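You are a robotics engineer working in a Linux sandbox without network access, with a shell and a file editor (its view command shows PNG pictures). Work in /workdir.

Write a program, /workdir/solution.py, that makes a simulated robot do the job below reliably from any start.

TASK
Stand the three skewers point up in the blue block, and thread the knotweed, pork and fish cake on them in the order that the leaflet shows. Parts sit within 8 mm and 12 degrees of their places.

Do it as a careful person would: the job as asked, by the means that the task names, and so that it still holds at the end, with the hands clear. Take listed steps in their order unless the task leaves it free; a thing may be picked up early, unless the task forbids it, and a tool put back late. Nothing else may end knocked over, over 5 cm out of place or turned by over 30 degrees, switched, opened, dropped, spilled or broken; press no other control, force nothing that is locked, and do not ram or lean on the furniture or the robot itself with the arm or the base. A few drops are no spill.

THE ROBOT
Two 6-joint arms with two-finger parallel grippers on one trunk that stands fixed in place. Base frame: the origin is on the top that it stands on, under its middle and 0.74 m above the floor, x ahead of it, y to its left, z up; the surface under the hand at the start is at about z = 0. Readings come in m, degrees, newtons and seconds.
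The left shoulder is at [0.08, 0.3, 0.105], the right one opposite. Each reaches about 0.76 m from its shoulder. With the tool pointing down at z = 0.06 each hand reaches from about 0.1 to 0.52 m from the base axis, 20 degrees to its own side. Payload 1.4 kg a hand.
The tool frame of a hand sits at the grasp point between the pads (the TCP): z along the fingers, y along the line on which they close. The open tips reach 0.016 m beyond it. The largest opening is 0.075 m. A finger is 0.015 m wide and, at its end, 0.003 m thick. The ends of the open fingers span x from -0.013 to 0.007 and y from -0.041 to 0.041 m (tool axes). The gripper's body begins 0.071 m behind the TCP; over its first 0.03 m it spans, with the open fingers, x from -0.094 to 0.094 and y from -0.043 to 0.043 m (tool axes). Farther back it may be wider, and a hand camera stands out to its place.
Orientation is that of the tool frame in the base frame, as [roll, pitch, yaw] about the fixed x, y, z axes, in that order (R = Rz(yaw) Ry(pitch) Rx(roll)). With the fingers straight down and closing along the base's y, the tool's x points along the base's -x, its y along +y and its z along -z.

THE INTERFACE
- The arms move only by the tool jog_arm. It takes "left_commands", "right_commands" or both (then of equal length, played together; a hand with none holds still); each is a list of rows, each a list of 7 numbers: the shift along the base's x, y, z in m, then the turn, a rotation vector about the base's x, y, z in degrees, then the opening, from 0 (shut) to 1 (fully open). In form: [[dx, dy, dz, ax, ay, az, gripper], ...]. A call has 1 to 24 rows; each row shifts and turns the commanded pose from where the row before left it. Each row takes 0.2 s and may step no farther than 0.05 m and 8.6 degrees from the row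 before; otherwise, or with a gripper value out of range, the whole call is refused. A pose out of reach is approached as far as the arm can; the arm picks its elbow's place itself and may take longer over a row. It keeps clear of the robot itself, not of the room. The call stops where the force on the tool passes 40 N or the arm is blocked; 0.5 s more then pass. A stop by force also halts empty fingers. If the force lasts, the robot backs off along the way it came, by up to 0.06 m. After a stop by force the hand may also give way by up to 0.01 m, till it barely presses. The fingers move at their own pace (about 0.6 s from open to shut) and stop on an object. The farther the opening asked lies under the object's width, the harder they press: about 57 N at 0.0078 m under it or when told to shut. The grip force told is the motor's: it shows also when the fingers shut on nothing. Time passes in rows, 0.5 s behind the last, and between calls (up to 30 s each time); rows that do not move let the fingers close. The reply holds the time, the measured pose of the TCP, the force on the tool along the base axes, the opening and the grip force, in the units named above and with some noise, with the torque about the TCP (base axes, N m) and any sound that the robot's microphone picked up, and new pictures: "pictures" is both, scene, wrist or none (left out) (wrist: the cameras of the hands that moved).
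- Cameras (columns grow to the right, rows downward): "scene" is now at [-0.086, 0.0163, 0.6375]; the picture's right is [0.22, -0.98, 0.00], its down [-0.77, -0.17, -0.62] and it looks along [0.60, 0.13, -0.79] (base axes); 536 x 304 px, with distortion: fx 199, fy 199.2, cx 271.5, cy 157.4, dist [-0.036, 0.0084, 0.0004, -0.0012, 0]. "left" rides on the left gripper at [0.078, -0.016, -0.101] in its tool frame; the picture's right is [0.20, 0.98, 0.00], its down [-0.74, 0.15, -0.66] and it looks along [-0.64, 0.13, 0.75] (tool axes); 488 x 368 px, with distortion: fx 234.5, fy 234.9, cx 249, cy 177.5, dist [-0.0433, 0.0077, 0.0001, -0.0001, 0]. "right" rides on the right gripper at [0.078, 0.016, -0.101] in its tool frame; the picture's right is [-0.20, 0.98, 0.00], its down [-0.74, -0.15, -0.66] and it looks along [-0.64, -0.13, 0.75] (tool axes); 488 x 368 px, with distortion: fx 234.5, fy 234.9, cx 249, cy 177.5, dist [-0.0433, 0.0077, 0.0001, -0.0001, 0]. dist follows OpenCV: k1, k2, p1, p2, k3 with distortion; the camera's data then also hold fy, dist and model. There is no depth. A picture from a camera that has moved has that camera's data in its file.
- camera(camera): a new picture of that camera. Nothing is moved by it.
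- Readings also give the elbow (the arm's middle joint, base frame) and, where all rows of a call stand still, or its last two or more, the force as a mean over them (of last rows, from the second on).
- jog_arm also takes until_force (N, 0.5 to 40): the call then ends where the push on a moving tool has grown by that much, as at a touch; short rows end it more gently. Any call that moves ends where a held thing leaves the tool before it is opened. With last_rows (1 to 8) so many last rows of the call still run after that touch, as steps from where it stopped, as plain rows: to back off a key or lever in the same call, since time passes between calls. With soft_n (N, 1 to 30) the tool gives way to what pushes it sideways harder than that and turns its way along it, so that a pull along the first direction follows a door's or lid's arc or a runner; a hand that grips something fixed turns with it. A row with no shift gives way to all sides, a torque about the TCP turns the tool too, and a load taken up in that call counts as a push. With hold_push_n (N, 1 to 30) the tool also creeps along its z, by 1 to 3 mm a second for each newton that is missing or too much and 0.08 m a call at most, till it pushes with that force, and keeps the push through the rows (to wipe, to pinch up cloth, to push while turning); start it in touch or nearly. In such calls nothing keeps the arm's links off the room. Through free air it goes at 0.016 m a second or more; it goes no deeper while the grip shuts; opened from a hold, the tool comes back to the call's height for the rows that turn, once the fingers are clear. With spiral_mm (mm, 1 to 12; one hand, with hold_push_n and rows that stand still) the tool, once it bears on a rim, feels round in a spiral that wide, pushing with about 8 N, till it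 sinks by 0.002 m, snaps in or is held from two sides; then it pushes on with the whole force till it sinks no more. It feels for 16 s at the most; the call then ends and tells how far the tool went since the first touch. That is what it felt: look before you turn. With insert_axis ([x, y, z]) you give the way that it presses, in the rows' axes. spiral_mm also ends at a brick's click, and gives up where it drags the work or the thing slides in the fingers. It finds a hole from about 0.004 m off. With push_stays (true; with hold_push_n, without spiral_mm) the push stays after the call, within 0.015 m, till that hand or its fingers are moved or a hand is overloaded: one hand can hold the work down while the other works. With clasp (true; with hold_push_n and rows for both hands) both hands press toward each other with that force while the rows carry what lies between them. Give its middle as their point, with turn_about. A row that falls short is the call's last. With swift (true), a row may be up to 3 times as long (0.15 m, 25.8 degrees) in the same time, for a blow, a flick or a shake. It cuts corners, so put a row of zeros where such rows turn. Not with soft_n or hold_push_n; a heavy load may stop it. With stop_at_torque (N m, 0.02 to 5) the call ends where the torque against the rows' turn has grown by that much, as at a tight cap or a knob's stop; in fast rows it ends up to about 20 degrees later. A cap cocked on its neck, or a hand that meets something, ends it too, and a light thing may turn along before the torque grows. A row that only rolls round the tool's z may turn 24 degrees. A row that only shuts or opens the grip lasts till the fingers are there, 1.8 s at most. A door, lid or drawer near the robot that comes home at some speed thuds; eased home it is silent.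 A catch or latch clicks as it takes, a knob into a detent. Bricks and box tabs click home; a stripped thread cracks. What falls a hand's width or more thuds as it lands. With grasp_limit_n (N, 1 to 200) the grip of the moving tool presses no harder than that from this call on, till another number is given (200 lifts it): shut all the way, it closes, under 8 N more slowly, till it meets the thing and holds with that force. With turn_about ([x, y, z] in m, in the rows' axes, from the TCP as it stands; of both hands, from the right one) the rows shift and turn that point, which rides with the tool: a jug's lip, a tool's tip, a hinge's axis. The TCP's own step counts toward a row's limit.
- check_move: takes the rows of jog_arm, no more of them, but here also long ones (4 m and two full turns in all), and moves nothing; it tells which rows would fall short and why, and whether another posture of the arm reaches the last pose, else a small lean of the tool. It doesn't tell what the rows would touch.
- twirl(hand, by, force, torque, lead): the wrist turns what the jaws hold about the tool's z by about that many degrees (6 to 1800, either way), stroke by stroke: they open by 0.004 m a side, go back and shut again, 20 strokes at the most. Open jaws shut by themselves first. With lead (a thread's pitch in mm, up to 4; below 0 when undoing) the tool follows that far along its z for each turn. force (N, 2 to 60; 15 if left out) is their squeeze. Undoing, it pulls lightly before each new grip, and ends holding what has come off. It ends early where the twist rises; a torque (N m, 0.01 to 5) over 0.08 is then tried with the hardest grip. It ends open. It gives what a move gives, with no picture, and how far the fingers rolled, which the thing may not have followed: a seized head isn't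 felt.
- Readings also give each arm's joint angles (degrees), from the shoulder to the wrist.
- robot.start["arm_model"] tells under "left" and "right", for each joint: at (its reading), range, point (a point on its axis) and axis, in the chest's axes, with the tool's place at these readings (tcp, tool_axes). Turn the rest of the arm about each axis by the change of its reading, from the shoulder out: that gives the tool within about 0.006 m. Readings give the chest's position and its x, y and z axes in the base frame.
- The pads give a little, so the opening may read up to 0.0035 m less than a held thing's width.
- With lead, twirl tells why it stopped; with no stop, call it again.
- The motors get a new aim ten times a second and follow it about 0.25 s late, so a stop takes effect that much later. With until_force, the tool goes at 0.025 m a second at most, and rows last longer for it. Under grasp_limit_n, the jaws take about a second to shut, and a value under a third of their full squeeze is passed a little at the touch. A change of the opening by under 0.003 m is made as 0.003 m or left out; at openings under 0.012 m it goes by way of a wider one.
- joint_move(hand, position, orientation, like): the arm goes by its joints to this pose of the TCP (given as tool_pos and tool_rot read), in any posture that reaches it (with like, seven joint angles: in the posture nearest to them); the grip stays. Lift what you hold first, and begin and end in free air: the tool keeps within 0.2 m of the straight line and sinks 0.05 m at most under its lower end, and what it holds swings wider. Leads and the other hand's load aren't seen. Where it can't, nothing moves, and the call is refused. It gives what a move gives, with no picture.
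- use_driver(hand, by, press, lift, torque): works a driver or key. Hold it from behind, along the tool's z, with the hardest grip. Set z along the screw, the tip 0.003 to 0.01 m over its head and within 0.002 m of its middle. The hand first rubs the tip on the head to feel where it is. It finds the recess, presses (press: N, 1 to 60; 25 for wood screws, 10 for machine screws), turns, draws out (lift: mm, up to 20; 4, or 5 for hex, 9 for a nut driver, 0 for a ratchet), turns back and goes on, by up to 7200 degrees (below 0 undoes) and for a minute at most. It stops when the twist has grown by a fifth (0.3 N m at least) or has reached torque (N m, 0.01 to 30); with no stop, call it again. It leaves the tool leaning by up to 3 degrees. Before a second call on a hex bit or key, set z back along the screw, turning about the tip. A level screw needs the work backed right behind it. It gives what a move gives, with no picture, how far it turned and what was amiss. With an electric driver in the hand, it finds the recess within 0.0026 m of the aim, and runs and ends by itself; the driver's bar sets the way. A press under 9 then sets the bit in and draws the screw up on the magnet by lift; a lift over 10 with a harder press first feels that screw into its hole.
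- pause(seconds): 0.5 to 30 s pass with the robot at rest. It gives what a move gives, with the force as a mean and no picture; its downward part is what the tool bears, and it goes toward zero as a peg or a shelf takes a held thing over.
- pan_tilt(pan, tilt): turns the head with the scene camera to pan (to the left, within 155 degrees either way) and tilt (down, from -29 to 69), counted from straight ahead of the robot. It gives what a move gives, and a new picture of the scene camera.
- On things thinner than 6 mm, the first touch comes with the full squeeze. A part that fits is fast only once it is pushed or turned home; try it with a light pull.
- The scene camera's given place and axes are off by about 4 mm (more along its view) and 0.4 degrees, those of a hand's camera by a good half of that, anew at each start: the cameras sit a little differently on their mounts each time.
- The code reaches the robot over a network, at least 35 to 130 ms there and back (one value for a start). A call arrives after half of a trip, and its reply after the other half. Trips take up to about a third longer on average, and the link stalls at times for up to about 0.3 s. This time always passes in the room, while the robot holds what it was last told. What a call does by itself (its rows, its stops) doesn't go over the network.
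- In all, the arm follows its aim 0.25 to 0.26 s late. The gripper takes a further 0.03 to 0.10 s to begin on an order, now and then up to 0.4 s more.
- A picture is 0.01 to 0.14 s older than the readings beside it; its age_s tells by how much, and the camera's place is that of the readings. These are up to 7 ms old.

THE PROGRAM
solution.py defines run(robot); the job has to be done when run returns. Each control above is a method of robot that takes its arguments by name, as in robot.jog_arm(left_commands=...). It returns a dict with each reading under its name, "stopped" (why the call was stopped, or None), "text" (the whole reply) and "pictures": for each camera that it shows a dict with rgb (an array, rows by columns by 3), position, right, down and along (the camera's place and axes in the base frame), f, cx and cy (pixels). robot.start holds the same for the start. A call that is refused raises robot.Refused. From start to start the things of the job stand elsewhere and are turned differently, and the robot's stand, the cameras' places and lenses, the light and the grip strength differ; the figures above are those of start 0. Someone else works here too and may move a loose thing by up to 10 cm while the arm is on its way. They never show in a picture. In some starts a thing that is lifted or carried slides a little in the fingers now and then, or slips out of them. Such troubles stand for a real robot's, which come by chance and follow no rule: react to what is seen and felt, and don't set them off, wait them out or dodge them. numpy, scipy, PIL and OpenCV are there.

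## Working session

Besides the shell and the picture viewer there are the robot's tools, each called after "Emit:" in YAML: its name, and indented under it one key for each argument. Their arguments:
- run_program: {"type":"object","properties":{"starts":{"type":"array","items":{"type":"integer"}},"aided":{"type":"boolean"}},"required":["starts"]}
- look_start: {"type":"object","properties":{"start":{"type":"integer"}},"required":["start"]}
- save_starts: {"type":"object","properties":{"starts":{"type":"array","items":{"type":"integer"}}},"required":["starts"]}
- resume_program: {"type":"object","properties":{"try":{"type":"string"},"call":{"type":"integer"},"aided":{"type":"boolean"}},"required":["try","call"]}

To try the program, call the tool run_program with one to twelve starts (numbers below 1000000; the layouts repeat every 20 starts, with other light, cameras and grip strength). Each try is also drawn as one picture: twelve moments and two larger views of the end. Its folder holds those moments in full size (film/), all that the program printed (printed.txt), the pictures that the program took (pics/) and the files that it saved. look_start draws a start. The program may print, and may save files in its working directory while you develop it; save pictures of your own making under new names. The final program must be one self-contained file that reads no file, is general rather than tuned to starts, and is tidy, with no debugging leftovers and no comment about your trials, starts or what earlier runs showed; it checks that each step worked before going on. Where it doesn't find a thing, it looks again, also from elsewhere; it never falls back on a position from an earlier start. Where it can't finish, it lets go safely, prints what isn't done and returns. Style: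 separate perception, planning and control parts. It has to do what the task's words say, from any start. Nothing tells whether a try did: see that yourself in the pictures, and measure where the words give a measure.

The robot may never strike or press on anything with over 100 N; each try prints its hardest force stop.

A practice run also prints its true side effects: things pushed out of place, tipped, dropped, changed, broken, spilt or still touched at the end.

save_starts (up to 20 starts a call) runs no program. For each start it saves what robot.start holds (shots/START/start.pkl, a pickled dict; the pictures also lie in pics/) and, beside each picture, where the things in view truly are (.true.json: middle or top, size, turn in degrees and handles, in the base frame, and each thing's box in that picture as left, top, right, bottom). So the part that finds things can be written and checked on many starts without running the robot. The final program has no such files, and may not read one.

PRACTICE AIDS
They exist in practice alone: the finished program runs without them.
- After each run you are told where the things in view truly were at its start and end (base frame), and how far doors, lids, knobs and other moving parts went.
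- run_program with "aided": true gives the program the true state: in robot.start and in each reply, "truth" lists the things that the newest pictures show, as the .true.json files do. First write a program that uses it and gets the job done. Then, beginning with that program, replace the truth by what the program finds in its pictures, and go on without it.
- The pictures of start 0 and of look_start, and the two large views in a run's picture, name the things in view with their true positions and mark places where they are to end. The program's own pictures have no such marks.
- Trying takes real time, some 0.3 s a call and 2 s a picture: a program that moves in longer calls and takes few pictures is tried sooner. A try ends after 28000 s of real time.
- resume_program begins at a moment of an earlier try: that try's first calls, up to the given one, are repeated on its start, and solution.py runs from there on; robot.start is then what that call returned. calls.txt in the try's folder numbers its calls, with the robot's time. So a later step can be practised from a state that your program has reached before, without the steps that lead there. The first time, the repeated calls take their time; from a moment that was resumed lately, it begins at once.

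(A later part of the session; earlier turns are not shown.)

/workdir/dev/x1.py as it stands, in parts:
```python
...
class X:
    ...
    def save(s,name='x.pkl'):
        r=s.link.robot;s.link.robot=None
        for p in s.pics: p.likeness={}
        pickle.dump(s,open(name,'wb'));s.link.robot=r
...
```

View /workdir/tmp/m.png

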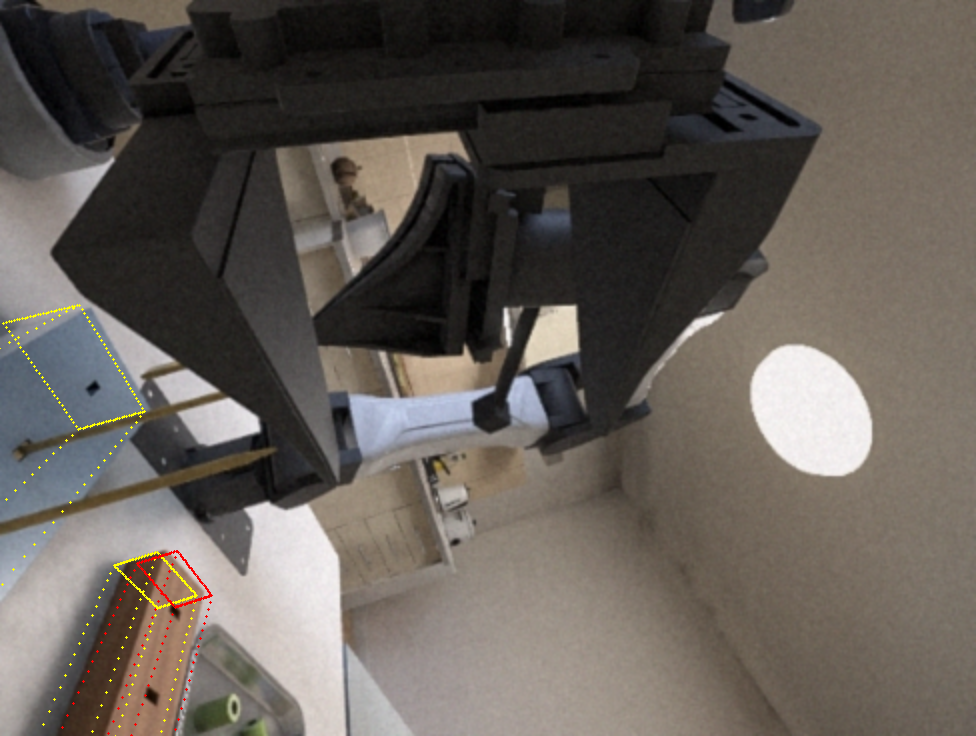

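```bash
cd /workdir; sed -n '1,/^class Survey/p' dev/src/10_vision.py | sed -n 1,215p
```

```text
# =========================================================================================
# Perception
# =========================================================================================

JITTER = np.r_[[0.06 * DEG] * 3, [0.0003] * 3]


def sample(image, pixels):
    """An image's values at fractional pixels (..., 2)."""
    flat = np.asarray(pixels, np.float32).reshape(-1, 2)
    padded = np.resize(flat, (len(flat) // 1024 + 1, 1024, 2))
    values = cv2.remap(image, padded, None, cv2.INTER_LINEAR, borderMode=cv2.BORDER_REPLICATE)
    values = values.reshape(-1, *image.shape[2:])[:len(flat)]
    return values.reshape(*np.shape(pixels)[:-1], *image.shape[2:])


class Picture:
    """An undistorted picture, its colours, and where its camera is believed to be."""

    def __init__(self, camera, data, posture=None):
        self.camera = camera
        axes = Rotation.from_matrix(np.transpose([data["right"], data["down"], data["along"]]))
        self.given = self.pose = frame(axes.as_matrix(), data["position"])
        self.posture, self.jitter = posture, JITTER
        self.focus = np.array([data["f"], data.get("fy", data["f"])])
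        self.centre = np.array([data["cx"], data["cy"]])
        matrix = np.array([[self.focus[0], 0, self.centre[0]], [0, self.focus[1], self.centre[1]],
                           [0, 0, 1]])
        self.size = np.array(data["rgb"].shape[1::-1])
        maps = cv2.initUndistortRectifyMap(matrix, np.asarray(data.get("dist", np.zeros(5))), None,
                                           matrix, tuple(self.size), cv2.CV_32FC1)
        self.rgb = cv2.remap(data["rgb"], *maps, cv2.INTER_CUBIC).astype(np.float32)
        self.cover = np.full(self.rgb.shape[:2], 9, np.float32)
        self.likeness = {}

        smooth = cv2.GaussianBlur(self.rgb, (0, 0), 0.7)
        red, green, blue = np.moveaxis(np.log(smooth + 6), -1, 0)
        self.light, warm, lush = smooth.mean(-1), red - blue, green - (red + blue) / 2
        grey = (self.light > 70) & (smooth.max(-1) < 245) & (abs(warm - 0.08) < 0.33)
        grey &= abs(lush) < 0.12
        self.warm = warm - (np.median(warm[grey]) if grey.any() else 0)
        self.lush = lush - (np.median(lush[grey]) if grey.any() else 0)
        self.tones = np.log(cv2.GaussianBlur(self.rgb, (0, 0), 0.5) + 25)

    @property
    def eye(self):
        return self.pose[:3, 3]

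    def like(self, kind):
        """How much each pixel has the colour of a kind of thing, from 0 to 1."""
        if kind not in self.likeness:
            self.likeness[kind] = COLOURS[kind](self).astype(np.float32)
        return self.likeness[kind]

    def tinted(self, hue, width, faint, full):
        off = abs(np.degrees(np.arctan2(self.lush, self.warm)) - hue)
        return ramp(np.hypot(self.lush, self.warm), faint, full) * ramp(-off, -2 * width, -width)

    def blue_print(self):
        paper = cv2.morphologyEx(self.light, cv2.MORPH_CLOSE, np.ones((41, 41)))
        return ramp(-self.warm, 0.02, 0.2) * ramp(1 - self.light / (paper + 1), 0.2, 0.4)

    def glitter(self):
        slopes = [cv2.Sobel(self.tones.mean(-1), cv2.CV_32F, *order) for order in ((1, 0), (0, 1))]
        return cv2.GaussianBlur(ramp(np.hypot(*slopes), 0.1, 0.5), (0, 0), 1)

    def flatten(self, local):
        return local[..., :2] / np.maximum(local[..., 2:], 1e-3) * self.focus + self.centre

    def project(self, points):
        return self.flatten(apply(inverse(self.pose), points))

    def rays(self, pixels):
        flat = (np.asarray(pixels) - self.centre) / self.focus
        return np.concatenate([flat, np.ones_like(flat[..., :1])], -1) @ self.pose[:3, :3].T

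    def shows(self, local, border=3):
        """Which points, in the camera's frame, lie in the picture with nothing before them."""
        pixels = self.flatten(local)
        inside = ((pixels > border) & (pixels < self.size - 1 - border)).all(-1)
        column, row = np.moveaxis(np.clip(pixels + 0.5, 0, self.size - 1).astype(int), -1, 0)
        return inside & (local[..., 2] > 0.02) & (local[..., 2] < self.cover[row, column])

    def sees(self, points, border=3):
        return self.shows(apply(inverse(self.pose), points), border)

    def is_near(self, points):
        """Which points are near enough, and seen steeply enough, to make out small things."""
        sight = self.eye - points
        return (length(sight) < 0.42) & (unit(sight)[..., 2] > 0.45)

    def hide_behind(self, spheres):
        """Notes how far the view reaches at each pixel before it meets one of the spheres."""
        self.cover[:] = 9
        local = apply(inverse(self.pose), spheres[:, :3])
        for i in np.argsort(-local[:, 2] - spheres[:, 3]):
            (x, y, depth), radius = local[i], spheres[i, 3]
            if depth > 1.2 * radius and np.hypot(x, y) < 2 * depth:
                across = self.focus[0] * radius / depth
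                axes = 16 * across * np.array([length(local[i]) / depth, 1])
                cv2.ellipse(self.cover, tuple((16 * self.flatten(local[i])).astype(int)),
                            tuple(axes.astype(int)), np.degrees(np.arctan2(y, x)), 0, 360,
                            float(depth + radius), -1, cv2.LINE_8, 4)


COLOURS = {
    "block": lambda p: np.sqrt(ramp(-p.warm, 0.04, 0.3)) * ramp(p.light, 30, 50),
    "holder": lambda p: ramp(p.warm, 0.35, 0.6) * ramp(-p.lush, -0.12, -0.03),
    "leaflet": Picture.blue_print,
    "tray": Picture.glitter,
    "skewer": lambda p: p.tinted(15, 6, 0.08, 0.4),
    "knotweed": lambda p: p.tinted(43, 12, 0.05, 0.25),
    "pork": lambda p: p.tinted(-27, 10, 0.04, 0.18),
    "fish cake": lambda p: p.tinted(5, 12, 0.02, 0.15),
}


def prism(section, low, high, step, place=np.eye(4)):
    """Points along a convex prism's edges, each with its two faces' normals and its run."""
    corners = np.c_[section, np.zeros(len(section))]
    sides = unit(np.cross(np.roll(corners, -1, 0) - corners, UP))
    rows = []
    for i, (corner, after) in enumerate(zip(corners, np.roll(corners, -1, 0))):
        for start, end, *faces in ((corner + high * UP, after + high * UP, UP, sides[i]),
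                                   (corner + low * UP, after + low * UP, -UP, sides[i]),
                                   (corner + low * UP, corner + high * UP, sides[i - 1], sides[i])):
            count = int(length(end - start) / step) + 1
            run = unit(np.cross(*faces)) * length(end - start) / count
            rows += [[start + (k + 0.5) / count * (end - start), *faces, run] for k in range(count)]
    return np.array(rows) @ place[:3, :3].T + np.outer([1, 0, 0, 0], place[:3, 3])


class Solid:
    """A thing of one colour, made of prisms, as a camera sees its edges."""

    SHARP = 0.0

    def __init__(self, kind, *prisms):
        self.kind = kind
        self.points, self.first, self.second, self.runs = np.swapaxes(np.concatenate(prisms), 0, 1)

    def outline(self, poses, creases=False):
        """The edge points seen from a camera, for poses (k, 4, 4) in that camera's frame.

        Gives the index of the pose and of the point, the point in the camera's frame, the
        outward normal in the picture, the edge's seen length, and whether it is on the rim.
        """
        sight = inverse(poses)[:, None, :3, 3] - self.points
        first, second = ((sight * normals).sum(-1) > 0 for normals in (self.first, self.second))
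        k, n = np.nonzero((first | second) if creases else (first != second))
        rotations = poses[k, :3, :3]
        local = -np.einsum("nij,nj->ni", rotations, sight[k, n])
        outward = np.cross(self.runs[n], unit(sight[k, n])) * np.where(first[k, n], 1, -1)[:, None]
        normals = unit(np.einsum("nij,nj->ni", rotations[:, :2], outward))
        return k, n, local, normals, length(outward), first[k, n] != second[k, n]

    def contrast(self, picture, poses, gap):
        """For each pose, how well the outline parts this kind's colour from others.

        Gives the match, up to 1 for a perfect one in full view, and the share that is in view.
        """
        k, _, local, normals, weights, _ = self.outline(inverse(picture.pose) @ poses)
        pixels, like = picture.flatten(local), picture.like(self.kind)
        seen = weights * picture.shows(local) / np.bincount(k, weights, len(poses))[k]
        inner, outer = pixels - gap * normals, pixels + gap * normals
        step = sample(like, inner) - sample(like, outer)
        if self.SHARP:
            jump = length(sample(picture.tones, inner) - sample(picture.tones, outer))
            jump /= np.sqrt(gap)
            coloured = np.sqrt(sample(like, pixels - max(gap, 1.5) * normals))
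            step += self.SHARP * (1.4 * coloured * jump / (jump + 0.35) - step)
        return np.bincount(k, seen * step, len(poses)), np.bincount(k, seen, len(poses))

    def share_seen(self, picture, pose):
        return self.contrast(picture, pose[None], 1.5)[1][0]

    def edges(self, picture, pose, reach):
        """Finds the edges within some pixels of where they should be."""
        wide = reach > 3
        _, n, local, normals, _, rim = self.outline((inverse(picture.pose) @ pose)[None], not wide)
        keep = picture.shows(local, 5) & (wide | (self.points[n, 2] > 0.008))
        points, normals, rim = self.points[n[keep]], normals[keep], rim[keep]
        pixels, like = picture.flatten(local[keep]), picture.like(self.kind)
        steps = np.arange(-reach - 1.5, reach + 1.51, 0.5)
        lines = pixels[:, None] + steps[:, None] * normals[:, None]
        if wide:
            values = sample(like, lines)
            slopes = 28 * (values[:, :-4] - values[:, 4:])
        else:
            across = (normals[:, ::-1] * [1, -1])[:, None]
            values = np.mean([sample(picture.rgb, lines + d * across)
                              for d in (-1.5, -0.5, 0.5, 1.5)], 0)
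            change = unit(values[:, :4].mean(1) - values[:, -4:].mean(1))
            slopes = np.einsum("nsc,nc->ns", values[:, 1:-3] - values[:, 3:-1], change)
        peak = np.clip(slopes.argmax(1), 1, slopes.shape[1] - 2)
        before, top, after = (slopes[np.arange(len(peak)), peak + d] for d in (-1, 0, 1))
        between = 0.5 * (before - after) / np.minimum(before - 2 * top + after, -1e-6)
        found = pixels + (steps[2 + peak] + 0.5 * np.clip(between, -1, 1))[:, None] * normals
        good = (top > 4) & (top >= before) & (top >= after)
        good &= (sample(like, found - 3 * normals) > 0.25)
        good &= rim | (sample(like, found + 3 * normals) > 0.3)
        return Edges(points[good], normals[good], found[good], np.minimum(top[good] / 25, 1))


class Skewer(Solid):
    """A skewer from its foot along z, the wide side of its paddle along x."""

    SHARP = 0.5

    def __init__(self, low):
        paddle = [prism(rectangle(*PADDLE[:2]), 0, PADDLE[2], 0.0015)] if low < PADDLE[2] else []
        point = SKEWER_LENGTH - 0.008
        shaft = prism(circle(SKEWER_RADIUS, 8), max(low, PADDLE[2]), point, 0.005)
        shaft = shaft[abs(shaft[:, 1, 2]) < 0.5]
        tip = prism(circle(SKEWER_RADIUS / 2, 6), point, SKEWER_LENGTH - 0.001, 0.003)
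```

Emit:
run_program:
  starts: [76,77,78,79,80,81,82,83,84,85,86,87]
  aided: false

```text
start 76: the program ran to its end; ended at 899 s after 569 calls; force stops 0; side effects: none; picture: runs/037_start76/film.png
truly, at the start (base frame, m): blue skewer block middle [0.279, 0.053, 0.02], turned 66.0 degrees; bamboo skewer middle [0.282, 0.201, 0.081], turned -88.0 degrees; bamboo skewer middle [0.332, 0.203, 0.081], turned -88.0 degrees; bamboo skewer middle [0.382, 0.205, 0.081], turned -88.0 degrees; pork roll middle [0.278, -0.148, 0.012], turned -90.0 degrees; knotweed ring middle [0.278, 0.417, 0.013], turned -90.0 degrees; pork roll middle [0.278, -0.2, 0.012], turned -90.0 degrees; knotweed ring middle [0.301, 0.364, 0.01], turned -7.0 degrees; knotweed ring middle [0.278, 0.313, 0.013], turned -90.0 degrees; fish cake ring middle [0.342, -0.148, 0.012], turned -90.0 degrees; knotweed ring middle [0.342, 0.417, 0.013], turned -90.0 degrees; pork roll middle [0.278, -0.252, 0.012], turned -90.0 degrees; fish cake ring middle [0.342, -0.2, 0.012], turned -90.0 degrees; knotweed ring middle [0.342, 0.365, 0.013], turned -90.0 degrees; fish cake ring middle [0.342, -0.252, 0.012], turned -90.0 degrees; knotweed ring middle [0.342, 0.313, 0.013], turned -90.0 degrees
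truly, at the end (base frame, m): blue skewer block middle [0.279, 0.053, 0.02], turned 66.0 degrees; bamboo skewer middle [0.254, -0.004, 0.084], turned -114.0 degrees; bamboo skewer middle [0.279, 0.053, 0.084], turned -113.0 degrees; bamboo skewer middle [0.303, 0.11, 0.084], turned -116.0 degrees; pork roll middle [0.301, 0.11, 0.051], turned -144.0 degrees; knotweed ring middle [0.277, 0.053, 0.098], turned 149.0 degrees; pork roll middle [0.303, 0.11, 0.097], turned -56.0 degrees; knotweed ring middle [0.306, 0.109, 0.12], turned 84.0 degrees; knotweed ring middle [0.278, 0.051, 0.052], turned -169.0 degrees; fish cake ring middle [0.253, -0.004, 0.097], turned -52.0 degrees; knotweed ring middle [0.252, -0.006, 0.12], turned 126.0 degrees; pork roll middle [0.278, 0.051, 0.121], turned -27.0 degrees; fish cake ring middle [0.278, 0.055, 0.075], turned -65.0 degrees; fish cake ring middle [0.252, -0.002, 0.051], turned -17.0 degrees; knotweed ring tray middle [0.31, 0.365, 0.009], turned -90.0 degrees; pork roll tray middle [0.31, -0.2, 0.009], turned -90.0 degrees
Done.

start 77: the program ran to its end; ended at 1180 s after 763 calls; force stops 0; side effects: none; picture: runs/037_start77/film.png
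truly, at the start (base frame, m): blue skewer block middle [0.194, 0.002, 0.02], turned 125.0 degrees; bamboo skewer middle [0.184, 0.147, 0.081], turned -91.0 degrees; bamboo skewer middle [0.234, 0.147, 0.081], turned -91.0 degrees; bamboo skewer middle [0.284, 0.146, 0.081], turned -91.0 degrees; pork roll middle [0.194, -0.187, 0.012], turned -88.0 degrees; pork roll middle [0.196, -0.239, 0.012], turned -88.0 degrees; knotweed ring middle [0.199, 0.286, 0.01], turned 126.0 degrees; fish cake ring middle [0.258, -0.185, 0.012], turned -88.0 degrees; pork roll middle [0.2, -0.308, 0.012], turned 73.0 degrees; fish cake ring middle [0.26, -0.237, 0.012], turned -88.0 degrees; knotweed ring middle [0.22, 0.32, 0.01], turned 21.0 degrees; fish cake ring middle [0.261, -0.289, 0.012], turned -88.0 degrees; knotweed ring middle [0.255, 0.305, 0.01], turned -116.0 degrees; pork roll tray middle [0.228, -0.238, 0.009], turned -88.0 degrees; knotweed ring tray middle [0.206, 0.328, 0.009], turned -91.0 degrees; skewer holder middle [0.236, 0.147, 0.013], turned -91.0 degrees
truly, at the end (base frame, m): blue skewer block middle [0.194, 0.002, 0.02], turned 125.0 degrees; bamboo skewer middle [0.228, -0.051, 0.084], turned -55.0 degrees; bamboo skewer middle [0.159, 0.053, 0.084], turned 124.0 degrees; bamboo skewer middle [0.192, 0.0, 0.084], turned 125.0 degrees; pork roll middle [0.159, 0.052, 0.051], turned -65.0 degrees; knotweed ring middle [0.16, 0.051, 0.074], turned 65.0 degrees; pork roll middle [0.159, 0.054, 0.097], turned -104.0 degrees; knotweed ring middle [0.226, -0.052, 0.12], turned 27.0 degrees; knotweed ring middle [0.158, 0.052, 0.12], turned 72.0 degrees; fish cake ring middle [0.193, 0.002, 0.075], turned -36.0 degrees; knotweed ring middle [0.192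, 0.001, 0.052], turned 78.0 degrees; pork roll middle [0.19, 0.0, 0.121], turned -135.0 degrees; fish cake ring middle [0.229, -0.05, 0.051], turned -66.0 degrees; knotweed ring middle [0.19, 0.001, 0.098], turned 88.0 degrees; fish cake ring middle [0.226, -0.051, 0.097], turned 8.0 degrees; knotweed ring tray middle [0.206, 0.328, 0.009], turned -91.0 degrees
Setback: the knotweed has turned in the fingers.
Setback: the knotweed has turned in the fingers.
Setback: the knotweed has turned in the fingers.
Setback: the knotweed has turned in the fingers.
Done.

start 78: the program ran to its end; ended at 892 s after 573 calls; force stops 0; side effects: none; picture: runs/037_start78/film.png
truly, at the start (base frame, m): blue skewer block middle [0.263, -0.005, 0.02], turned -71.0 degrees; bamboo skewer middle [0.26, 0.146, 0.081], turned -83.0 degrees; bamboo skewer middle [0.31, 0.152, 0.081], turned -83.0 degrees; bamboo skewer middle [0.359, 0.157, 0.081], turned -83.0 degrees; pork roll middle [0.278, -0.198, 0.012], turned -90.0 degrees; knotweed ring middle [0.278, 0.367, 0.013], turned -90.0 degrees; pork roll middle [0.278, -0.25, 0.012], turned -90.0 degrees; knotweed ring middle [0.275, 0.3, 0.01], turned 75.0 degrees; knotweed ring middle [0.278, 0.263, 0.013], turned -90.0 degrees; fish cake ring middle [0.342, -0.198, 0.012], turned -90.0 degrees; knotweed ring middle [0.342, 0.367, 0.013], turned -90.0 degrees; pork roll middle [0.278, -0.302, 0.012], turned -90.0 degrees; fish cake ring middle [0.353, -0.251, 0.012], turned -157.0 degrees; knotweed ring middle [0.342, 0.315, 0.013], turned -90.0 degrees; fish cake ring middle [0.342, -0.302, 0.012], turned -90.0 degrees; knotweed ring middle [0.342, 0.263, 0.013], turned -90.0 degrees
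truly, at the end (base frame, m): blue skewer block middle [0.263, -0.005, 0.02], turned -71.0 degrees; bamboo skewer middle [0.281, -0.064, 0.084], turned -72.0 degrees; bamboo skewer middle [0.261, -0.005, 0.084], turned -71.0 degrees; pork roll middle [0.242, 0.055, 0.051], turned -52.0 degrees; knotweed ring middle [0.26, -0.005, 0.098], turned 128.0 degrees; pork roll middle [0.26, -0.005, 0.121], turned -14.0 degrees; knotweed ring middle [0.281, -0.065, 0.12], turned 81.0 degrees; fish cake ring middle [0.279, -0.065, 0.097], turned -51.0 degrees; knotweed ring middle [0.243, 0.054, 0.12], turned 166.0 degrees; pork roll middle [0.242, 0.055, 0.097], turned -39.0 degrees; fish cake ring middle [0.281, -0.063, 0.051], turned -99.0 degrees; fish cake ring middle [0.261, -0.003, 0.075], turned 7.0 degrees; knotweed ring tray middle [0.31, 0.315, 0.009], turned -90.0 degrees; pork roll tray middle [0.31, -0.25, 0.009], turned -90.0 degrees; skewer holder middle [0.312, 0.151, 0.013], turned -83.0 degrees
Done.

start 79: the program ran to its end; ended at 934 s after 600 calls; force stops 0; side effects: none; picture: runs/037_start79/film.png
truly, at the start (base frame, m): blue skewer block middle [0.269, 0.021, 0.02], turned -163.0 degrees; bamboo skewer middle [0.253, 0.22, 0.081], turned -90.0 degrees; bamboo skewer middle [0.303, 0.22, 0.081], turned -90.0 degrees; bamboo skewer middle [0.353, 0.22, 0.081], turned -90.0 degrees; pork roll middle [0.278, -0.148, 0.012], turned -90.0 degrees; knotweed ring middle [0.278, 0.417, 0.013], turned -90.0 degrees; pork roll middle [0.294, -0.194, 0.012], turned -161.0 degrees; knotweed ring middle [0.311, 0.356, 0.01], turned -65.0 degrees; knotweed ring middle [0.272, 0.324, 0.01], turned -4.0 degrees; fish cake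 ring middle [0.342, -0.148, 0.012], turned -90.0 degrees; knotweed ring middle [0.342, 0.417, 0.013], turned -90.0 degrees; pork roll middle [0.278, -0.252, 0.012], turned -90.0 degrees; fish cake ring middle [0.342, -0.2, 0.012], turned -90.0 degrees; knotweed ring middle [0.36, 0.348, 0.01], turned -74.0 degrees; fish cake ring middle [0.342, -0.252, 0.012], turned -90.0 degrees; knotweed ring middle [0.342, 0.313, 0.013], turned -90.0 degrees
truly, at the end (base frame, m): blue skewer block middle [0.269, 0.021, 0.02], turned -163.0 degrees; bamboo skewer middle [0.21, 0.003, 0.084], turned -163.0 degrees; bamboo skewer middle [0.269, 0.021, 0.084], turned -164.0 degrees; bamboo skewer middle [0.328, 0.04, 0.084], turned -163.0 degrees; pork roll middle [0.325, 0.04, 0.097], turned -132.0 degrees; knotweed ring middle [0.209, 0.004, 0.12], turned 90.0 degrees; knotweed ring middle [0.267, 0.023, 0.098], turned 110.0 degrees; fish cake ring middle [0.209, 0.001, 0.051], turned -106.0 degrees; pork roll middle [0.269, 0.023, 0.121], turned -72.0 degrees; fish cake ring middle [0.268, 0.022, 0.075], turned -66.0 degrees; knotweed ring middle [0.328, 0.042, 0.12], turned 55.0 degrees; fish cake ring middle [0.21, 0.003, 0.097], turned -19.0 degrees; knotweed ring tray middle [0.31, 0.365, 0.009], turned -90.0 degrees; skewer holder middle [0.306, 0.221, 0.013], turned -90.0 degrees; pork roll tray middle [0.31, -0.2, 0.009], turned -90.0 degrees; skewer leaflet middle [0.594, 0.086, 0.133], turned -84.0 degrees
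Done.

start 80: the program ran to its end; ended at 987 s after 605 calls; force stops 0; side effects: none; picture: runs/037_start80/film.png
truly, at the start (base frame, m): blue skewer block middle [0.259, -0.026, 0.02], turned 24.0 degrees; bamboo skewer middle [0.28, 0.093, 0.081], turned -90.0 degrees; bamboo skewer middle [0.33, 0.092, 0.081], turned -90.0 degrees; bamboo skewer middle [0.38, 0.092, 0.081], turned -90.0 degrees; pork roll middle [0.283, -0.243, 0.012], turned -85.0 degrees; knotweed ring middle [0.267, 0.317, 0.013], turned -81.0 degrees; pork roll middle [0.288, -0.295, 0.012], turned -85.0 degrees; knotweed ring middle [0.275, 0.266, 0.013], turned -81.0 degrees; knotweed ring middle [0.284, 0.215, 0.013], turned -81.0 degrees; fish cake ring middle [0.347, -0.238, 0.012], turned -85.0 degrees; knotweed ring middle [0.33, 0.328, 0.013], turned -81.0 degrees; pork roll middle [0.302, -0.363, 0.012], turned 35.0 degrees; fish cake ring middle [0.375, -0.295, 0.012], turned -177.0 degrees; knotweed ring middle [0.338, 0.276, 0.013], turned -81.0 degrees; fish cake ring middle [0.334, -0.303, 0.012], turned 174.0 degrees; knotweed ring middle [0.309, 0.249, 0.01], turned 167.0 degrees
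truly, at the end (base frame, m): blue skewer block middle [0.259, -0.026, 0.02], turned 24.0 degrees; bamboo skewer middle [0.203, -0.05, 0.084], turned -152.0 degrees; bamboo skewer middle [0.26, -0.025, 0.084], turned -161.0 degrees; bamboo skewer middle [0.316, 0.0, 0.084], turned -157.0 degrees; pork roll middle [0.314, 0.0, 0.051], turned -83.0 degrees; pork roll middle [0.316, 0.0, 0.097], turned -14.0 degrees; fish cake ring middle [0.202, -0.049, 0.051], turned 26.0 degrees; knotweed ring middle [0.202, -0.051, 0.12], turned 137.0 degrees; pork roll middle [0.26, -0.025, 0.121], turned 166.0 degrees; fish cake ring middle [0.201, -0.05, 0.097], turned -93.0 degrees; knotweed ring middle [0.26, -0.026, 0.098], turned -178.0 degrees; fish cake ring middle [0.259, -0.027, 0.075], turned -155.0 degrees; knotweed ring middle [0.315, 0.0, 0.12], turned 61.0 degrees; pork roll tray middle [0.32, -0.293, 0.009], turned -85.0 degrees; knotweed ring tray middle [0.307, 0.271, 0.009], turned -81.0 degrees; skewer holder middle [0.333, 0.091, 0.013], turned -90.0 degrees
Done.

start 81: the program ran to its end; ended at 915 s after 576 calls; force stops 0; side effects: none; picture: runs/037_start81/film.png
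truly, at the start (base frame, m): blue skewer block middle [0.354, 0.057, 0.02], turned -99.0 degrees; bamboo skewer middle [0.267, 0.207, 0.081], turned -91.0 degrees; bamboo skewer middle [0.317, 0.206, 0.081], turned -91.0 degrees; bamboo skewer middle [0.367, 0.206, 0.081], turned -91.0 degrees; pork roll middle [0.278, -0.148, 0.012], turned -90.0 degrees; pork roll middle [0.278, -0.2, 0.012], turned -90.0 degrees; knotweed ring middle [0.299, 0.395, 0.01], turned 70.0 degrees; knotweed ring middle [0.267, 0.361, 0.01], turned 87.0 degrees; fish cake ring middle [0.342, -0.148, 0.012], turned -90.0 degrees; knotweed ring middle [0.34, 0.429, 0.013], turned -96.0 degrees; pork roll middle [0.278, -0.252, 0.012], turned -90.0 degrees; fish cake ring middle [0.342, -0.2, 0.012], turned -90.0 degrees; knotweed ring middle [0.334, 0.377, 0.013], turned -96.0 degrees; fish cake ring middle [0.342, -0.252, 0.012], turned -90.0 degrees; knotweed ring middle [0.343, 0.328, 0.01], turned 67.0 degrees; skewer holder middle [0.319, 0.206, 0.013], turned -91.0 degrees
truly, at the end (base frame, m): blue skewer block middle [0.354, 0.057, 0.02], turned -99.0 degrees; bamboo skewer middle [0.354, 0.057, 0.084], turned -102.0 degrees; bamboo skewer middle [0.365, 0.118, 0.084], turned -99.0 degrees; pork roll middle [0.366, 0.119, 0.051], turned -21.0 degrees; knotweed ring middle [0.364, 0.117, 0.074], turned 161.0 degrees; pork roll middle [0.366, 0.117, 0.097], turned -21.0 degrees; knotweed ring middle [0.346, -0.004, 0.12], turned 109.0 degrees; fish cake ring middle [0.345, -0.002, 0.051], turned -62.0 degrees; knotweed ring middle [0.347, -0.006, 0.074], turned 118.0 degrees; pork roll middle [0.353, 0.058, 0.121], turned -96.0 degrees; fish cake ring middle [0.345,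 -0.003, 0.097], turned -52.0 degrees; fish cake ring middle [0.353, 0.06, 0.075], turned -36.0 degrees; knotweed ring middle [0.366, 0.118, 0.12], turned -156.0 degrees; knotweed ring tray middle [0.302, 0.381, 0.009], turned -96.0 degrees; pork roll tray middle [0.31, -0.2, 0.009], turned -90.0 degrees; skewer holder middle [0.316, 0.203, 0.013], turned -91.0 degrees
Done.

start 82: the program ran to its end; ended at 966 s after 582 calls; force stops 0; side effects: none; picture: runs/037_start82/film.png
truly, at the start (base frame, m): blue skewer block middle [0.291, -0.023, 0.02], turned -43.0 degrees; bamboo skewer middle [0.25, 0.149, 0.081], turned -99.0 degrees; bamboo skewer middle [0.299, 0.141, 0.081], turned -99.0 degrees; bamboo skewer middle [0.348, 0.133, 0.081], turned -99.0 degrees; pork roll middle [0.276, -0.199, 0.012], turned -85.0 degrees; knotweed ring middle [0.25, 0.37, 0.013], turned -69.0 degrees; pork roll middle [0.28, -0.251, 0.012], turned -85.0 degrees; knotweed ring middle [0.269, 0.321, 0.013], turned -69.0 degrees; knotweed ring middle [0.294, 0.288, 0.01], turned 28.0 degrees; fish cake ring middle [0.34, -0.194, 0.012], turned -85.0 degrees; knotweed ring middle [0.31, 0.393, 0.013], turned -69.0 degrees; pork roll middle [0.285, -0.303, 0.012], turned -85.0 degrees; fish cake ring middle [0.344, -0.245, 0.012], turned -85.0 degrees; knotweed ring middle [0.329, 0.345, 0.013], turned -69.0 degrees; fish cake ring middle [0.346, -0.309, 0.012], turned 90.0 degrees; knotweed ring middle [0.363, 0.296, 0.01], turned 81.0 degrees
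truly, at the end (base frame, m): blue skewer block middle [0.291, -0.023, 0.02], turned -43.0 degrees; bamboo skewer middle [0.291, -0.024, 0.084], turned -43.0 degrees; bamboo skewer middle [0.334, -0.067, 0.084], turned -43.0 degrees; pork roll middle [0.243, 0.019, 0.051], turned -34.0 degrees; pork roll middle [0.244, 0.017, 0.097], turned 7.0 degrees; knotweed ring middle [0.291, -0.022, 0.052], turned -164.0 degrees; knotweed ring middle [0.246, 0.021, 0.12], turned 109.0 degrees; fish cake ring middle [0.333, -0.067, 0.051], turned -66.0 degrees; knotweed ring middle [0.333, -0.069, 0.074], turned -171.0 degrees; pork roll middle [0.289, -0.023, 0.121], turned -1.0 degrees; fish cake ring middle [0.292, -0.024, 0.075], turned -83.0 degrees; knotweed ring middle [0.243, 0.017, 0.074], turned 139.0 degrees; fish cake ring middle [0.333, -0.068, 0.097], turned 154.0 degrees; knotweed ring middle [0.335, -0.066, 0.12], turned 100.0 degrees; knotweed ring tray middle [0.299, 0.333, 0.009], turned -69.0 degrees; pork roll tray middle [0.312, -0.248, 0.009], turned -85.0 degrees
Done.

start 83: the program ran to its end; ended at 886 s after 552 calls; force stops 0; side effects: none; picture: runs/037_start83/film.png
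truly, at the start (base frame, m): blue skewer block middle [0.261, 0.009, 0.02], turned -14.0 degrees; bamboo skewer middle [0.236, 0.212, 0.081], turned -93.0 degrees; bamboo skewer middle [0.286, 0.209, 0.081], turned -93.0 degrees; bamboo skewer middle [0.336, 0.207, 0.081], turned -93.0 degrees; pork roll middle [0.228, -0.148, 0.012], turned -90.0 degrees; pork roll middle [0.228, -0.2, 0.012], turned -90.0 degrees; knotweed ring middle [0.228, 0.365, 0.013], turned -90.0 degrees; knotweed ring middle [0.228, 0.313, 0.013], turned -90.0 degrees; fish cake ring middle [0.292, -0.148, 0.012], turned -90.0 degrees; knotweed ring middle [0.292, 0.417, 0.013], turned -90.0 degrees; pork roll middle [0.228, -0.252, 0.012], turned -90.0 degrees; fish cake ring middle [0.292, -0.2, 0.012], turned -90.0 degrees; knotweed ring middle [0.292, 0.365, 0.013], turned -90.0 degrees; fish cake ring middle [0.267, -0.251, 0.012], turned 89.0 degrees; knotweed ring middle [0.314, 0.313, 0.01], turned 83.0 degrees; skewer holder middle [0.289, 0.209, 0.013], turned -93.0 degrees
truly, at the end (base frame, m): blue skewer block middle [0.261, 0.009, 0.02], turned -14.0 degrees; bamboo skewer middle [0.321, -0.006, 0.084], turned 168.0 degrees; bamboo skewer middle [0.261, 0.009, 0.084], turned 164.0 degrees; pork roll middle [0.26, 0.01, 0.121], turned -104.0 degrees; pork roll middle [0.2, 0.024, 0.097], turned -8.0 degrees; fish cake ring middle [0.319, -0.006, 0.097], turned -95.0 degrees; knotweed ring middle [0.2, 0.025, 0.12], turned 119.0 degrees; pork roll middle [0.2, 0.025, 0.051], turned -2.0 degrees; knotweed ring middle [0.319, -0.007, 0.074], turned -159.0 degrees; fish cake ring middle [0.26, 0.009, 0.075], turned 158.0 degrees; knotweed ring middle [0.32, -0.005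, 0.12], turned 73.0 degrees; knotweed ring tray middle [0.26, 0.365, 0.009], turned -90.0 degrees; pork roll tray middle [0.26, -0.2, 0.009], turned -90.0 degrees; skewer holder middle [0.287, 0.21, 0.013], turned -93.0 degrees; skewer leaflet middle [0.532, 0.005, 0.133], turned -79.0 degrees
Done.

start 84: the program ran to its end; ended at 954 s after 605 calls; force stops 0; side effects: none; picture: runs/037_start84/film.png
truly, at the start (base frame, m): blue skewer block middle [0.234, -0.12, 0.02], turned 170.0 degrees; bamboo skewer middle [0.234, 0.047, 0.081], turned -97.0 degrees; bamboo skewer middle [0.284, 0.041, 0.081], turned -97.0 degrees; bamboo skewer middle [0.334, 0.035, 0.081], turned -97.0 degrees; pork roll middle [0.228, -0.298, 0.012], turned -90.0 degrees; knotweed ring middle [0.228, 0.267, 0.013], turned -90.0 degrees; pork roll middle [0.228, -0.35, 0.012], turned -90.0 degrees; knotweed ring middle [0.252, 0.213, 0.01], turned -7.0 degrees; knotweed ring middle [0.247, 0.156, 0.01], turned -52.0 degrees; fish cake ring middle [0.292, -0.298, 0.012], turned -90.0 degrees; knotweed ring middle [0.292, 0.267, 0.013], turned -90.0 degrees; fish cake ring middle [0.292, -0.35, 0.012], turned -90.0 degrees; knotweed ring middle [0.292, 0.215, 0.013], turned -90.0 degrees; fish cake ring middle [0.292, -0.402, 0.012], turned -90.0 degrees; knotweed ring middle [0.292, 0.163, 0.013], turned -90.0 degrees; pork roll tray middle [0.26, -0.35, 0.009], turned -90.0 degrees
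truly, at the end (base frame, m): blue skewer block middle [0.234, -0.12, 0.02], turned 170.0 degrees; bamboo skewer middle [0.295, -0.131, 0.084], turned 169.0 degrees; bamboo skewer middle [0.235, -0.12, 0.084], turned 163.0 degrees; pork roll middle [0.172, -0.108, 0.051], turned 37.0 degrees; pork roll middle [0.172, -0.109, 0.097], turned -78.0 degrees; knotweed ring middle [0.174, -0.109, 0.12], turned 57.0 degrees; knotweed ring middle [0.294, -0.131, 0.12], turned 77.0 degrees; fish cake ring middle [0.294, -0.131, 0.097], turned -81.0 degrees; pork roll middle [0.233, -0.12, 0.121], turned 48.0 degrees; fish cake ring middle [0.233, -0.119, 0.075], turned 90.0 degrees; pork roll tray middle [0.26, -0.35, 0.009], turned -90.0 degrees; knotweed ring tray middle [0.26, 0.215, 0.009], turned -90.0 degrees; skewer holder middle [0.284, 0.041, 0.013], turned -97.0 degrees; skewer leaflet middle [0.497, -0.073, 0.133], turned -90.0 degrees
Done.

start 85: the program ran to its end; ended at 981 s after 628 calls; force stops 0; side effects: none; picture: runs/037_start85/film.png
truly, at the start (base frame, m): blue skewer block middle [0.268, -0.089, 0.02], turned 6.0 degrees; bamboo skewer middle [0.284, 0.03, 0.081], turned -88.0 degrees; bamboo skewer middle [0.334, 0.032, 0.081], turned -88.0 degrees; bamboo skewer middle [0.384, 0.034, 0.081], turned -88.0 degrees; pork roll middle [0.278, -0.298, 0.012], turned -90.0 degrees; knotweed ring middle [0.297, 0.27, 0.013], turned -95.0 degrees; pork roll middle [0.278, -0.35, 0.012], turned -90.0 degrees; knotweed ring middle [0.321, 0.224, 0.01], turned -59.0 degrees; knotweed ring middle [0.277, 0.162, 0.01], turned 34.0 degrees; fish cake ring middle [0.342, -0.298, 0.012], turned -90.0 degrees; knotweed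 ring middle [0.361, 0.264, 0.013], turned -95.0 degrees; pork roll middle [0.278, -0.402, 0.012], turned -90.0 degrees; fish cake ring middle [0.342, -0.35, 0.012], turned -90.0 degrees; knotweed ring middle [0.356, 0.212, 0.013], turned -95.0 degrees; fish cake ring middle [0.332, -0.4, 0.012], turned -177.0 degrees; knotweed ring middle [0.328, 0.157, 0.01], turned 85.0 degrees
truly, at the end (base frame, m): blue skewer block middle [0.268, -0.089, 0.02], turned 6.0 degrees; bamboo skewer middle [0.268, -0.088, 0.084], turned 6.0 degrees; bamboo skewer middle [0.329, -0.08, 0.084], turned 6.0 degrees; bamboo skewer middle [0.206, -0.095, 0.084], turned 6.0 degrees; pork roll middle [0.327, -0.082, 0.051], turned -13.0 degrees; knotweed ring middle [0.266, -0.088, 0.052], turned 178.0 degrees; pork roll middle [0.33, -0.079, 0.097], turned 18.0 degrees; knotweed ring middle [0.329, -0.078, 0.12], turned 109.0 degrees; knotweed ring middle [0.268, -0.088, 0.098], turned 84.0 degrees; fish cake ring middle [0.205, -0.094, 0.051], turned -98.0 degrees; pork roll middle [0.267, -0.088, 0.121], turned 33.0 degrees; fish cake ring middle [0.205, -0.096, 0.097], turned 26.0 degrees; fish cake ring middle [0.269, -0.09, 0.075], turned -40.0 degrees; knotweed ring middle [0.206, -0.097, 0.12], turned 54.0 degrees; pork roll tray middle [0.31, -0.35, 0.009], turned -90.0 degrees; knotweed ring tray middle [0.324, 0.215, 0.009], turned -95.0 degrees
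Done.

start 86: the program ran to its end; ended at 931 s after 603 calls; force stops 0; side effects: none; picture: runs/037_start86/film.png
truly, at the start (base frame, m): blue skewer block middle [0.316, -0.012, 0.02], turned 135.0 degrees; bamboo skewer middle [0.263, 0.13, 0.081], turned -91.0 degrees; bamboo skewer middle [0.313, 0.129, 0.081], turned -91.0 degrees; bamboo skewer middle [0.363, 0.128, 0.081], turned -91.0 degrees; pork roll middle [0.278, -0.198, 0.012], turned -90.0 degrees; knotweed ring middle [0.278, 0.367, 0.013], turned -90.0 degrees; pork roll middle [0.278, -0.25, 0.012], turned -90.0 degrees; knotweed ring middle [0.278, 0.315, 0.013], turned -90.0 degrees; knotweed ring middle [0.276, 0.282, 0.01], turned 108.0 degrees; fish cake ring middle [0.342, -0.198, 0.012], turned -90.0 degrees; knotweed ring middle [0.342, 0.367, 0.013], turned -90.0 degrees; pork roll middle [0.289, -0.315, 0.012], turned 88.0 degrees; fish cake ring middle [0.342, -0.25, 0.012], turned -90.0 degrees; knotweed ring middle [0.318, 0.304, 0.01], turned 138.0 degrees; fish cake ring middle [0.342, -0.302, 0.012], turned -90.0 degrees; knotweed ring middle [0.361, 0.319, 0.01], turned 69.0 degrees
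truly, at the end (base frame, m): blue skewer block middle [0.316, -0.012, 0.02], turned 135.0 degrees; bamboo skewer middle [0.36, -0.056, 0.084], turned -42.0 degrees; bamboo skewer middle [0.271, 0.03, 0.084], turned -45.0 degrees; pork roll middle [0.271, 0.033, 0.051], turned -126.0 degrees; knotweed ring middle [0.358, -0.057, 0.074], turned 143.0 degrees; pork roll middle [0.27, 0.03, 0.097], turned -116.0 degrees; knotweed ring middle [0.315, -0.013, 0.052], turned 148.0 degrees; knotweed ring middle [0.314, -0.011, 0.098], turned 52.0 degrees; fish cake ring middle [0.316, -0.012, 0.075], turned -22.0 degrees; knotweed ring middle [0.27, 0.032, 0.074], turned -118.0 degrees; pork roll middle [0.316, -0.011, 0.121], turned -158.0 degrees; fish cake ring middle [0.358, -0.057, 0.051], turned -90.0 degrees; knotweed ring middle [0.269, 0.03, 0.12], turned 62.0 degrees; fish cake ring middle [0.359, -0.054, 0.097], turned 13.0 degrees; knotweed ring middle [0.361, -0.054, 0.12], turned -143.0 degrees; knotweed ring tray middle [0.31, 0.315, 0.009], turned -90.0 degrees
Done.

start 87: the program ran to its end; ended at 928 s after 594 calls; force stops 0; side effects: none; picture: runs/037_start87/film.png
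truly, at the start (base frame, m): blue skewer block middle [0.226, -0.049, 0.02], turned 112.0 degrees; bamboo skewer middle [0.231, 0.1, 0.081], turned -89.0 degrees; bamboo skewer middle [0.281, 0.101, 0.081], turned -89.0 degrees; bamboo skewer middle [0.331, 0.102, 0.081], turned -89.0 degrees; pork roll middle [0.228, -0.248, 0.012], turned -90.0 degrees; knotweed ring middle [0.228, 0.317, 0.013], turned -90.0 degrees; pork roll middle [0.228, -0.3, 0.012], turned -90.0 degrees; knotweed ring middle [0.255, 0.257, 0.01], turned -10.0 degrees; knotweed ring middle [0.228, 0.213, 0.013], turned -90.0 degrees; fish cake ring middle [0.292, -0.248, 0.012], turned -90.0 degrees; knotweed ring middle [0.292, 0.317, 0.013], turned -90.0 degrees; pork roll middle [0.228, -0.352, 0.012], turned -90.0 degrees; fish cake ring middle [0.292, -0.3, 0.012], turned -90.0 degrees; knotweed ring middle [0.292, 0.265, 0.013], turned -90.0 degrees; fish cake ring middle [0.292, -0.352, 0.012], turned -90.0 degrees; knotweed ring middle [0.292, 0.213, 0.013], turned -90.0 degrees
truly, at the end (base frame, m): blue skewer block middle [0.226, -0.049, 0.02], turned 112.0 degrees; bamboo skewer middle [0.249, -0.106, 0.084], turned -64.0 degrees; bamboo skewer middle [0.226, -0.049, 0.084], turned -68.0 degrees; pork roll middle [0.201, 0.009, 0.051], turned -25.0 degrees; knotweed ring middle [0.225, -0.048, 0.098], turned 144.0 degrees; pork roll middle [0.202, 0.009, 0.097], turned -66.0 degrees; knotweed ring middle [0.247, -0.107, 0.12], turned 39.0 degrees; fish cake ring middle [0.248, -0.106, 0.051], turned -45.0 degrees; knotweed ring middle [0.202, 0.008, 0.12], turned 138.0 degrees; pork roll middle [0.227, -0.049, 0.121], turned 39.0 degrees; fish cake ring middle [0.227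, -0.047, 0.075], turned -28.0 degrees; knotweed ring middle [0.247, -0.107, 0.074], turned -149.0 degrees; fish cake ring middle [0.248, -0.105, 0.097], turned 10.0 degrees; pork roll tray middle [0.262, -0.299, 0.009], turned -90.0 degrees; knotweed ring tray middle [0.259, 0.266, 0.009], turned -90.0 degrees; skewer holder middle [0.288, 0.102, 0.013], turned -89.0 degrees
Done.
```

```bash
cd /workdir; cmp solution.py runs/037_start77/solution.py && echo same; python3 - <<'E'
from PIL import Image, ImageDraw
import glob
W,H=500,250
m=Image.new('RGB',(W*3,H*4))
for i,s in enumerate(range(76,88)):
    f=sorted(glob.glob(f'runs/037_start{s}/film/*'))[-1]
    im=Image.open(f).convert('RGB').crop((120,100,520,300)).resize((W,H),Image.LANCZOS)
    ImageDraw.Draw(im).text((4,4),str(s),fill=(255,255,0))
    m.paste(im,((i%3)*W,(i//3)*H))
m.save('tmp/ends037.png')
E
grep pan_tilt runs/037_start77/calls.txt; grep pan_tilt runs/036_start73/calls.txt;  grep pan_tilt runs/036_start70/calls.txt
```

```text
same
1 1.2 s pan_tilt
4 8.2 s pan_tilt
634 947.1 s pan_tilt
644 973.5 s pan_tilt
652 997.0 s pan_tilt
660 1020.6 s pan_tilt
1 1.2 s pan_tilt
4 8.1 s pan_tilt
407 660.3 s pan_tilt
1 1.2 s pan_tilt
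4 8.0 s pan_tilt
220 324.4 s pan_tilt
```

View /workdir/tmp/ends037.png

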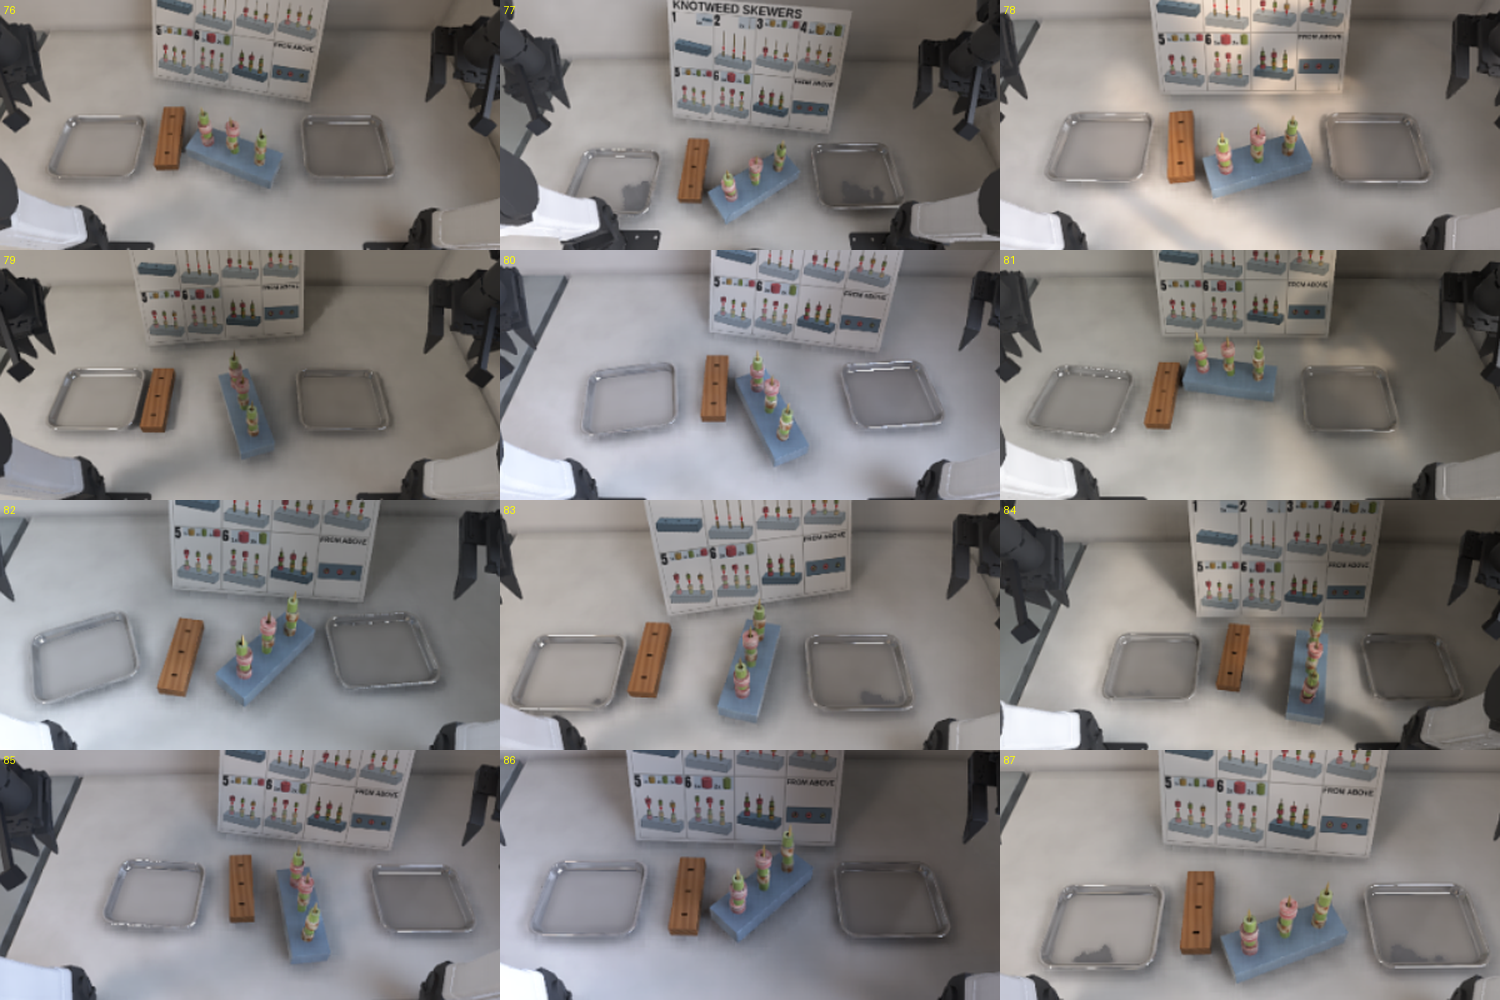

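```bash
cd /workdir; sed -n 606,700p runs/037_start77/calls.txt | awk '{printf "%s:%s ", $1, substr($4,1,3)}'; echo; python3 dev/pp.py c x5,0.9 037_start77 608-672
```

```text
606:jog 607:jog 608:jog 609:jog 610:jog 611:jog 612:jog 613:jog 614:jog 615:jog 616:jog 617:cam 618:cam 619:jog 620:jog 621:cam 622:cam 623:jog 624:jog 625:jog 626:cam 627:cam 628:jog 629:jog 630:cam 631:cam 632:jog 633:jog 634:pan 635:jog 636:jog 637:jog 638:jog 639:cam 640:cam 641:jog 642:jog 643:jog 644:pan 645:jog 646:jog 647:jog 648:cam 649:cam 650:jog 651:jog 652:pan 653:jog 654:jog 655:jog 656:cam 657:cam 658:jog 659:jog 660:pan 661:jog 662:jog 663:jog 664:cam 665:cam 666:jog 667:jog 668:jog 669:jog 670:cam 671:cam 672:jog 673:cam 674:cam 675:jog 676:jog 677:cam 678:cam 679:jog 680:jog 681:jog 682:jog 683:cam 684:jog 685:cam 686:jog 687:jog 688:cam 689:jog 690:cam 691:jog 692:jog 693:cam 694:jog 695:jog 696:jog 697:jog 698:jog 699:jog 700:jog 
```

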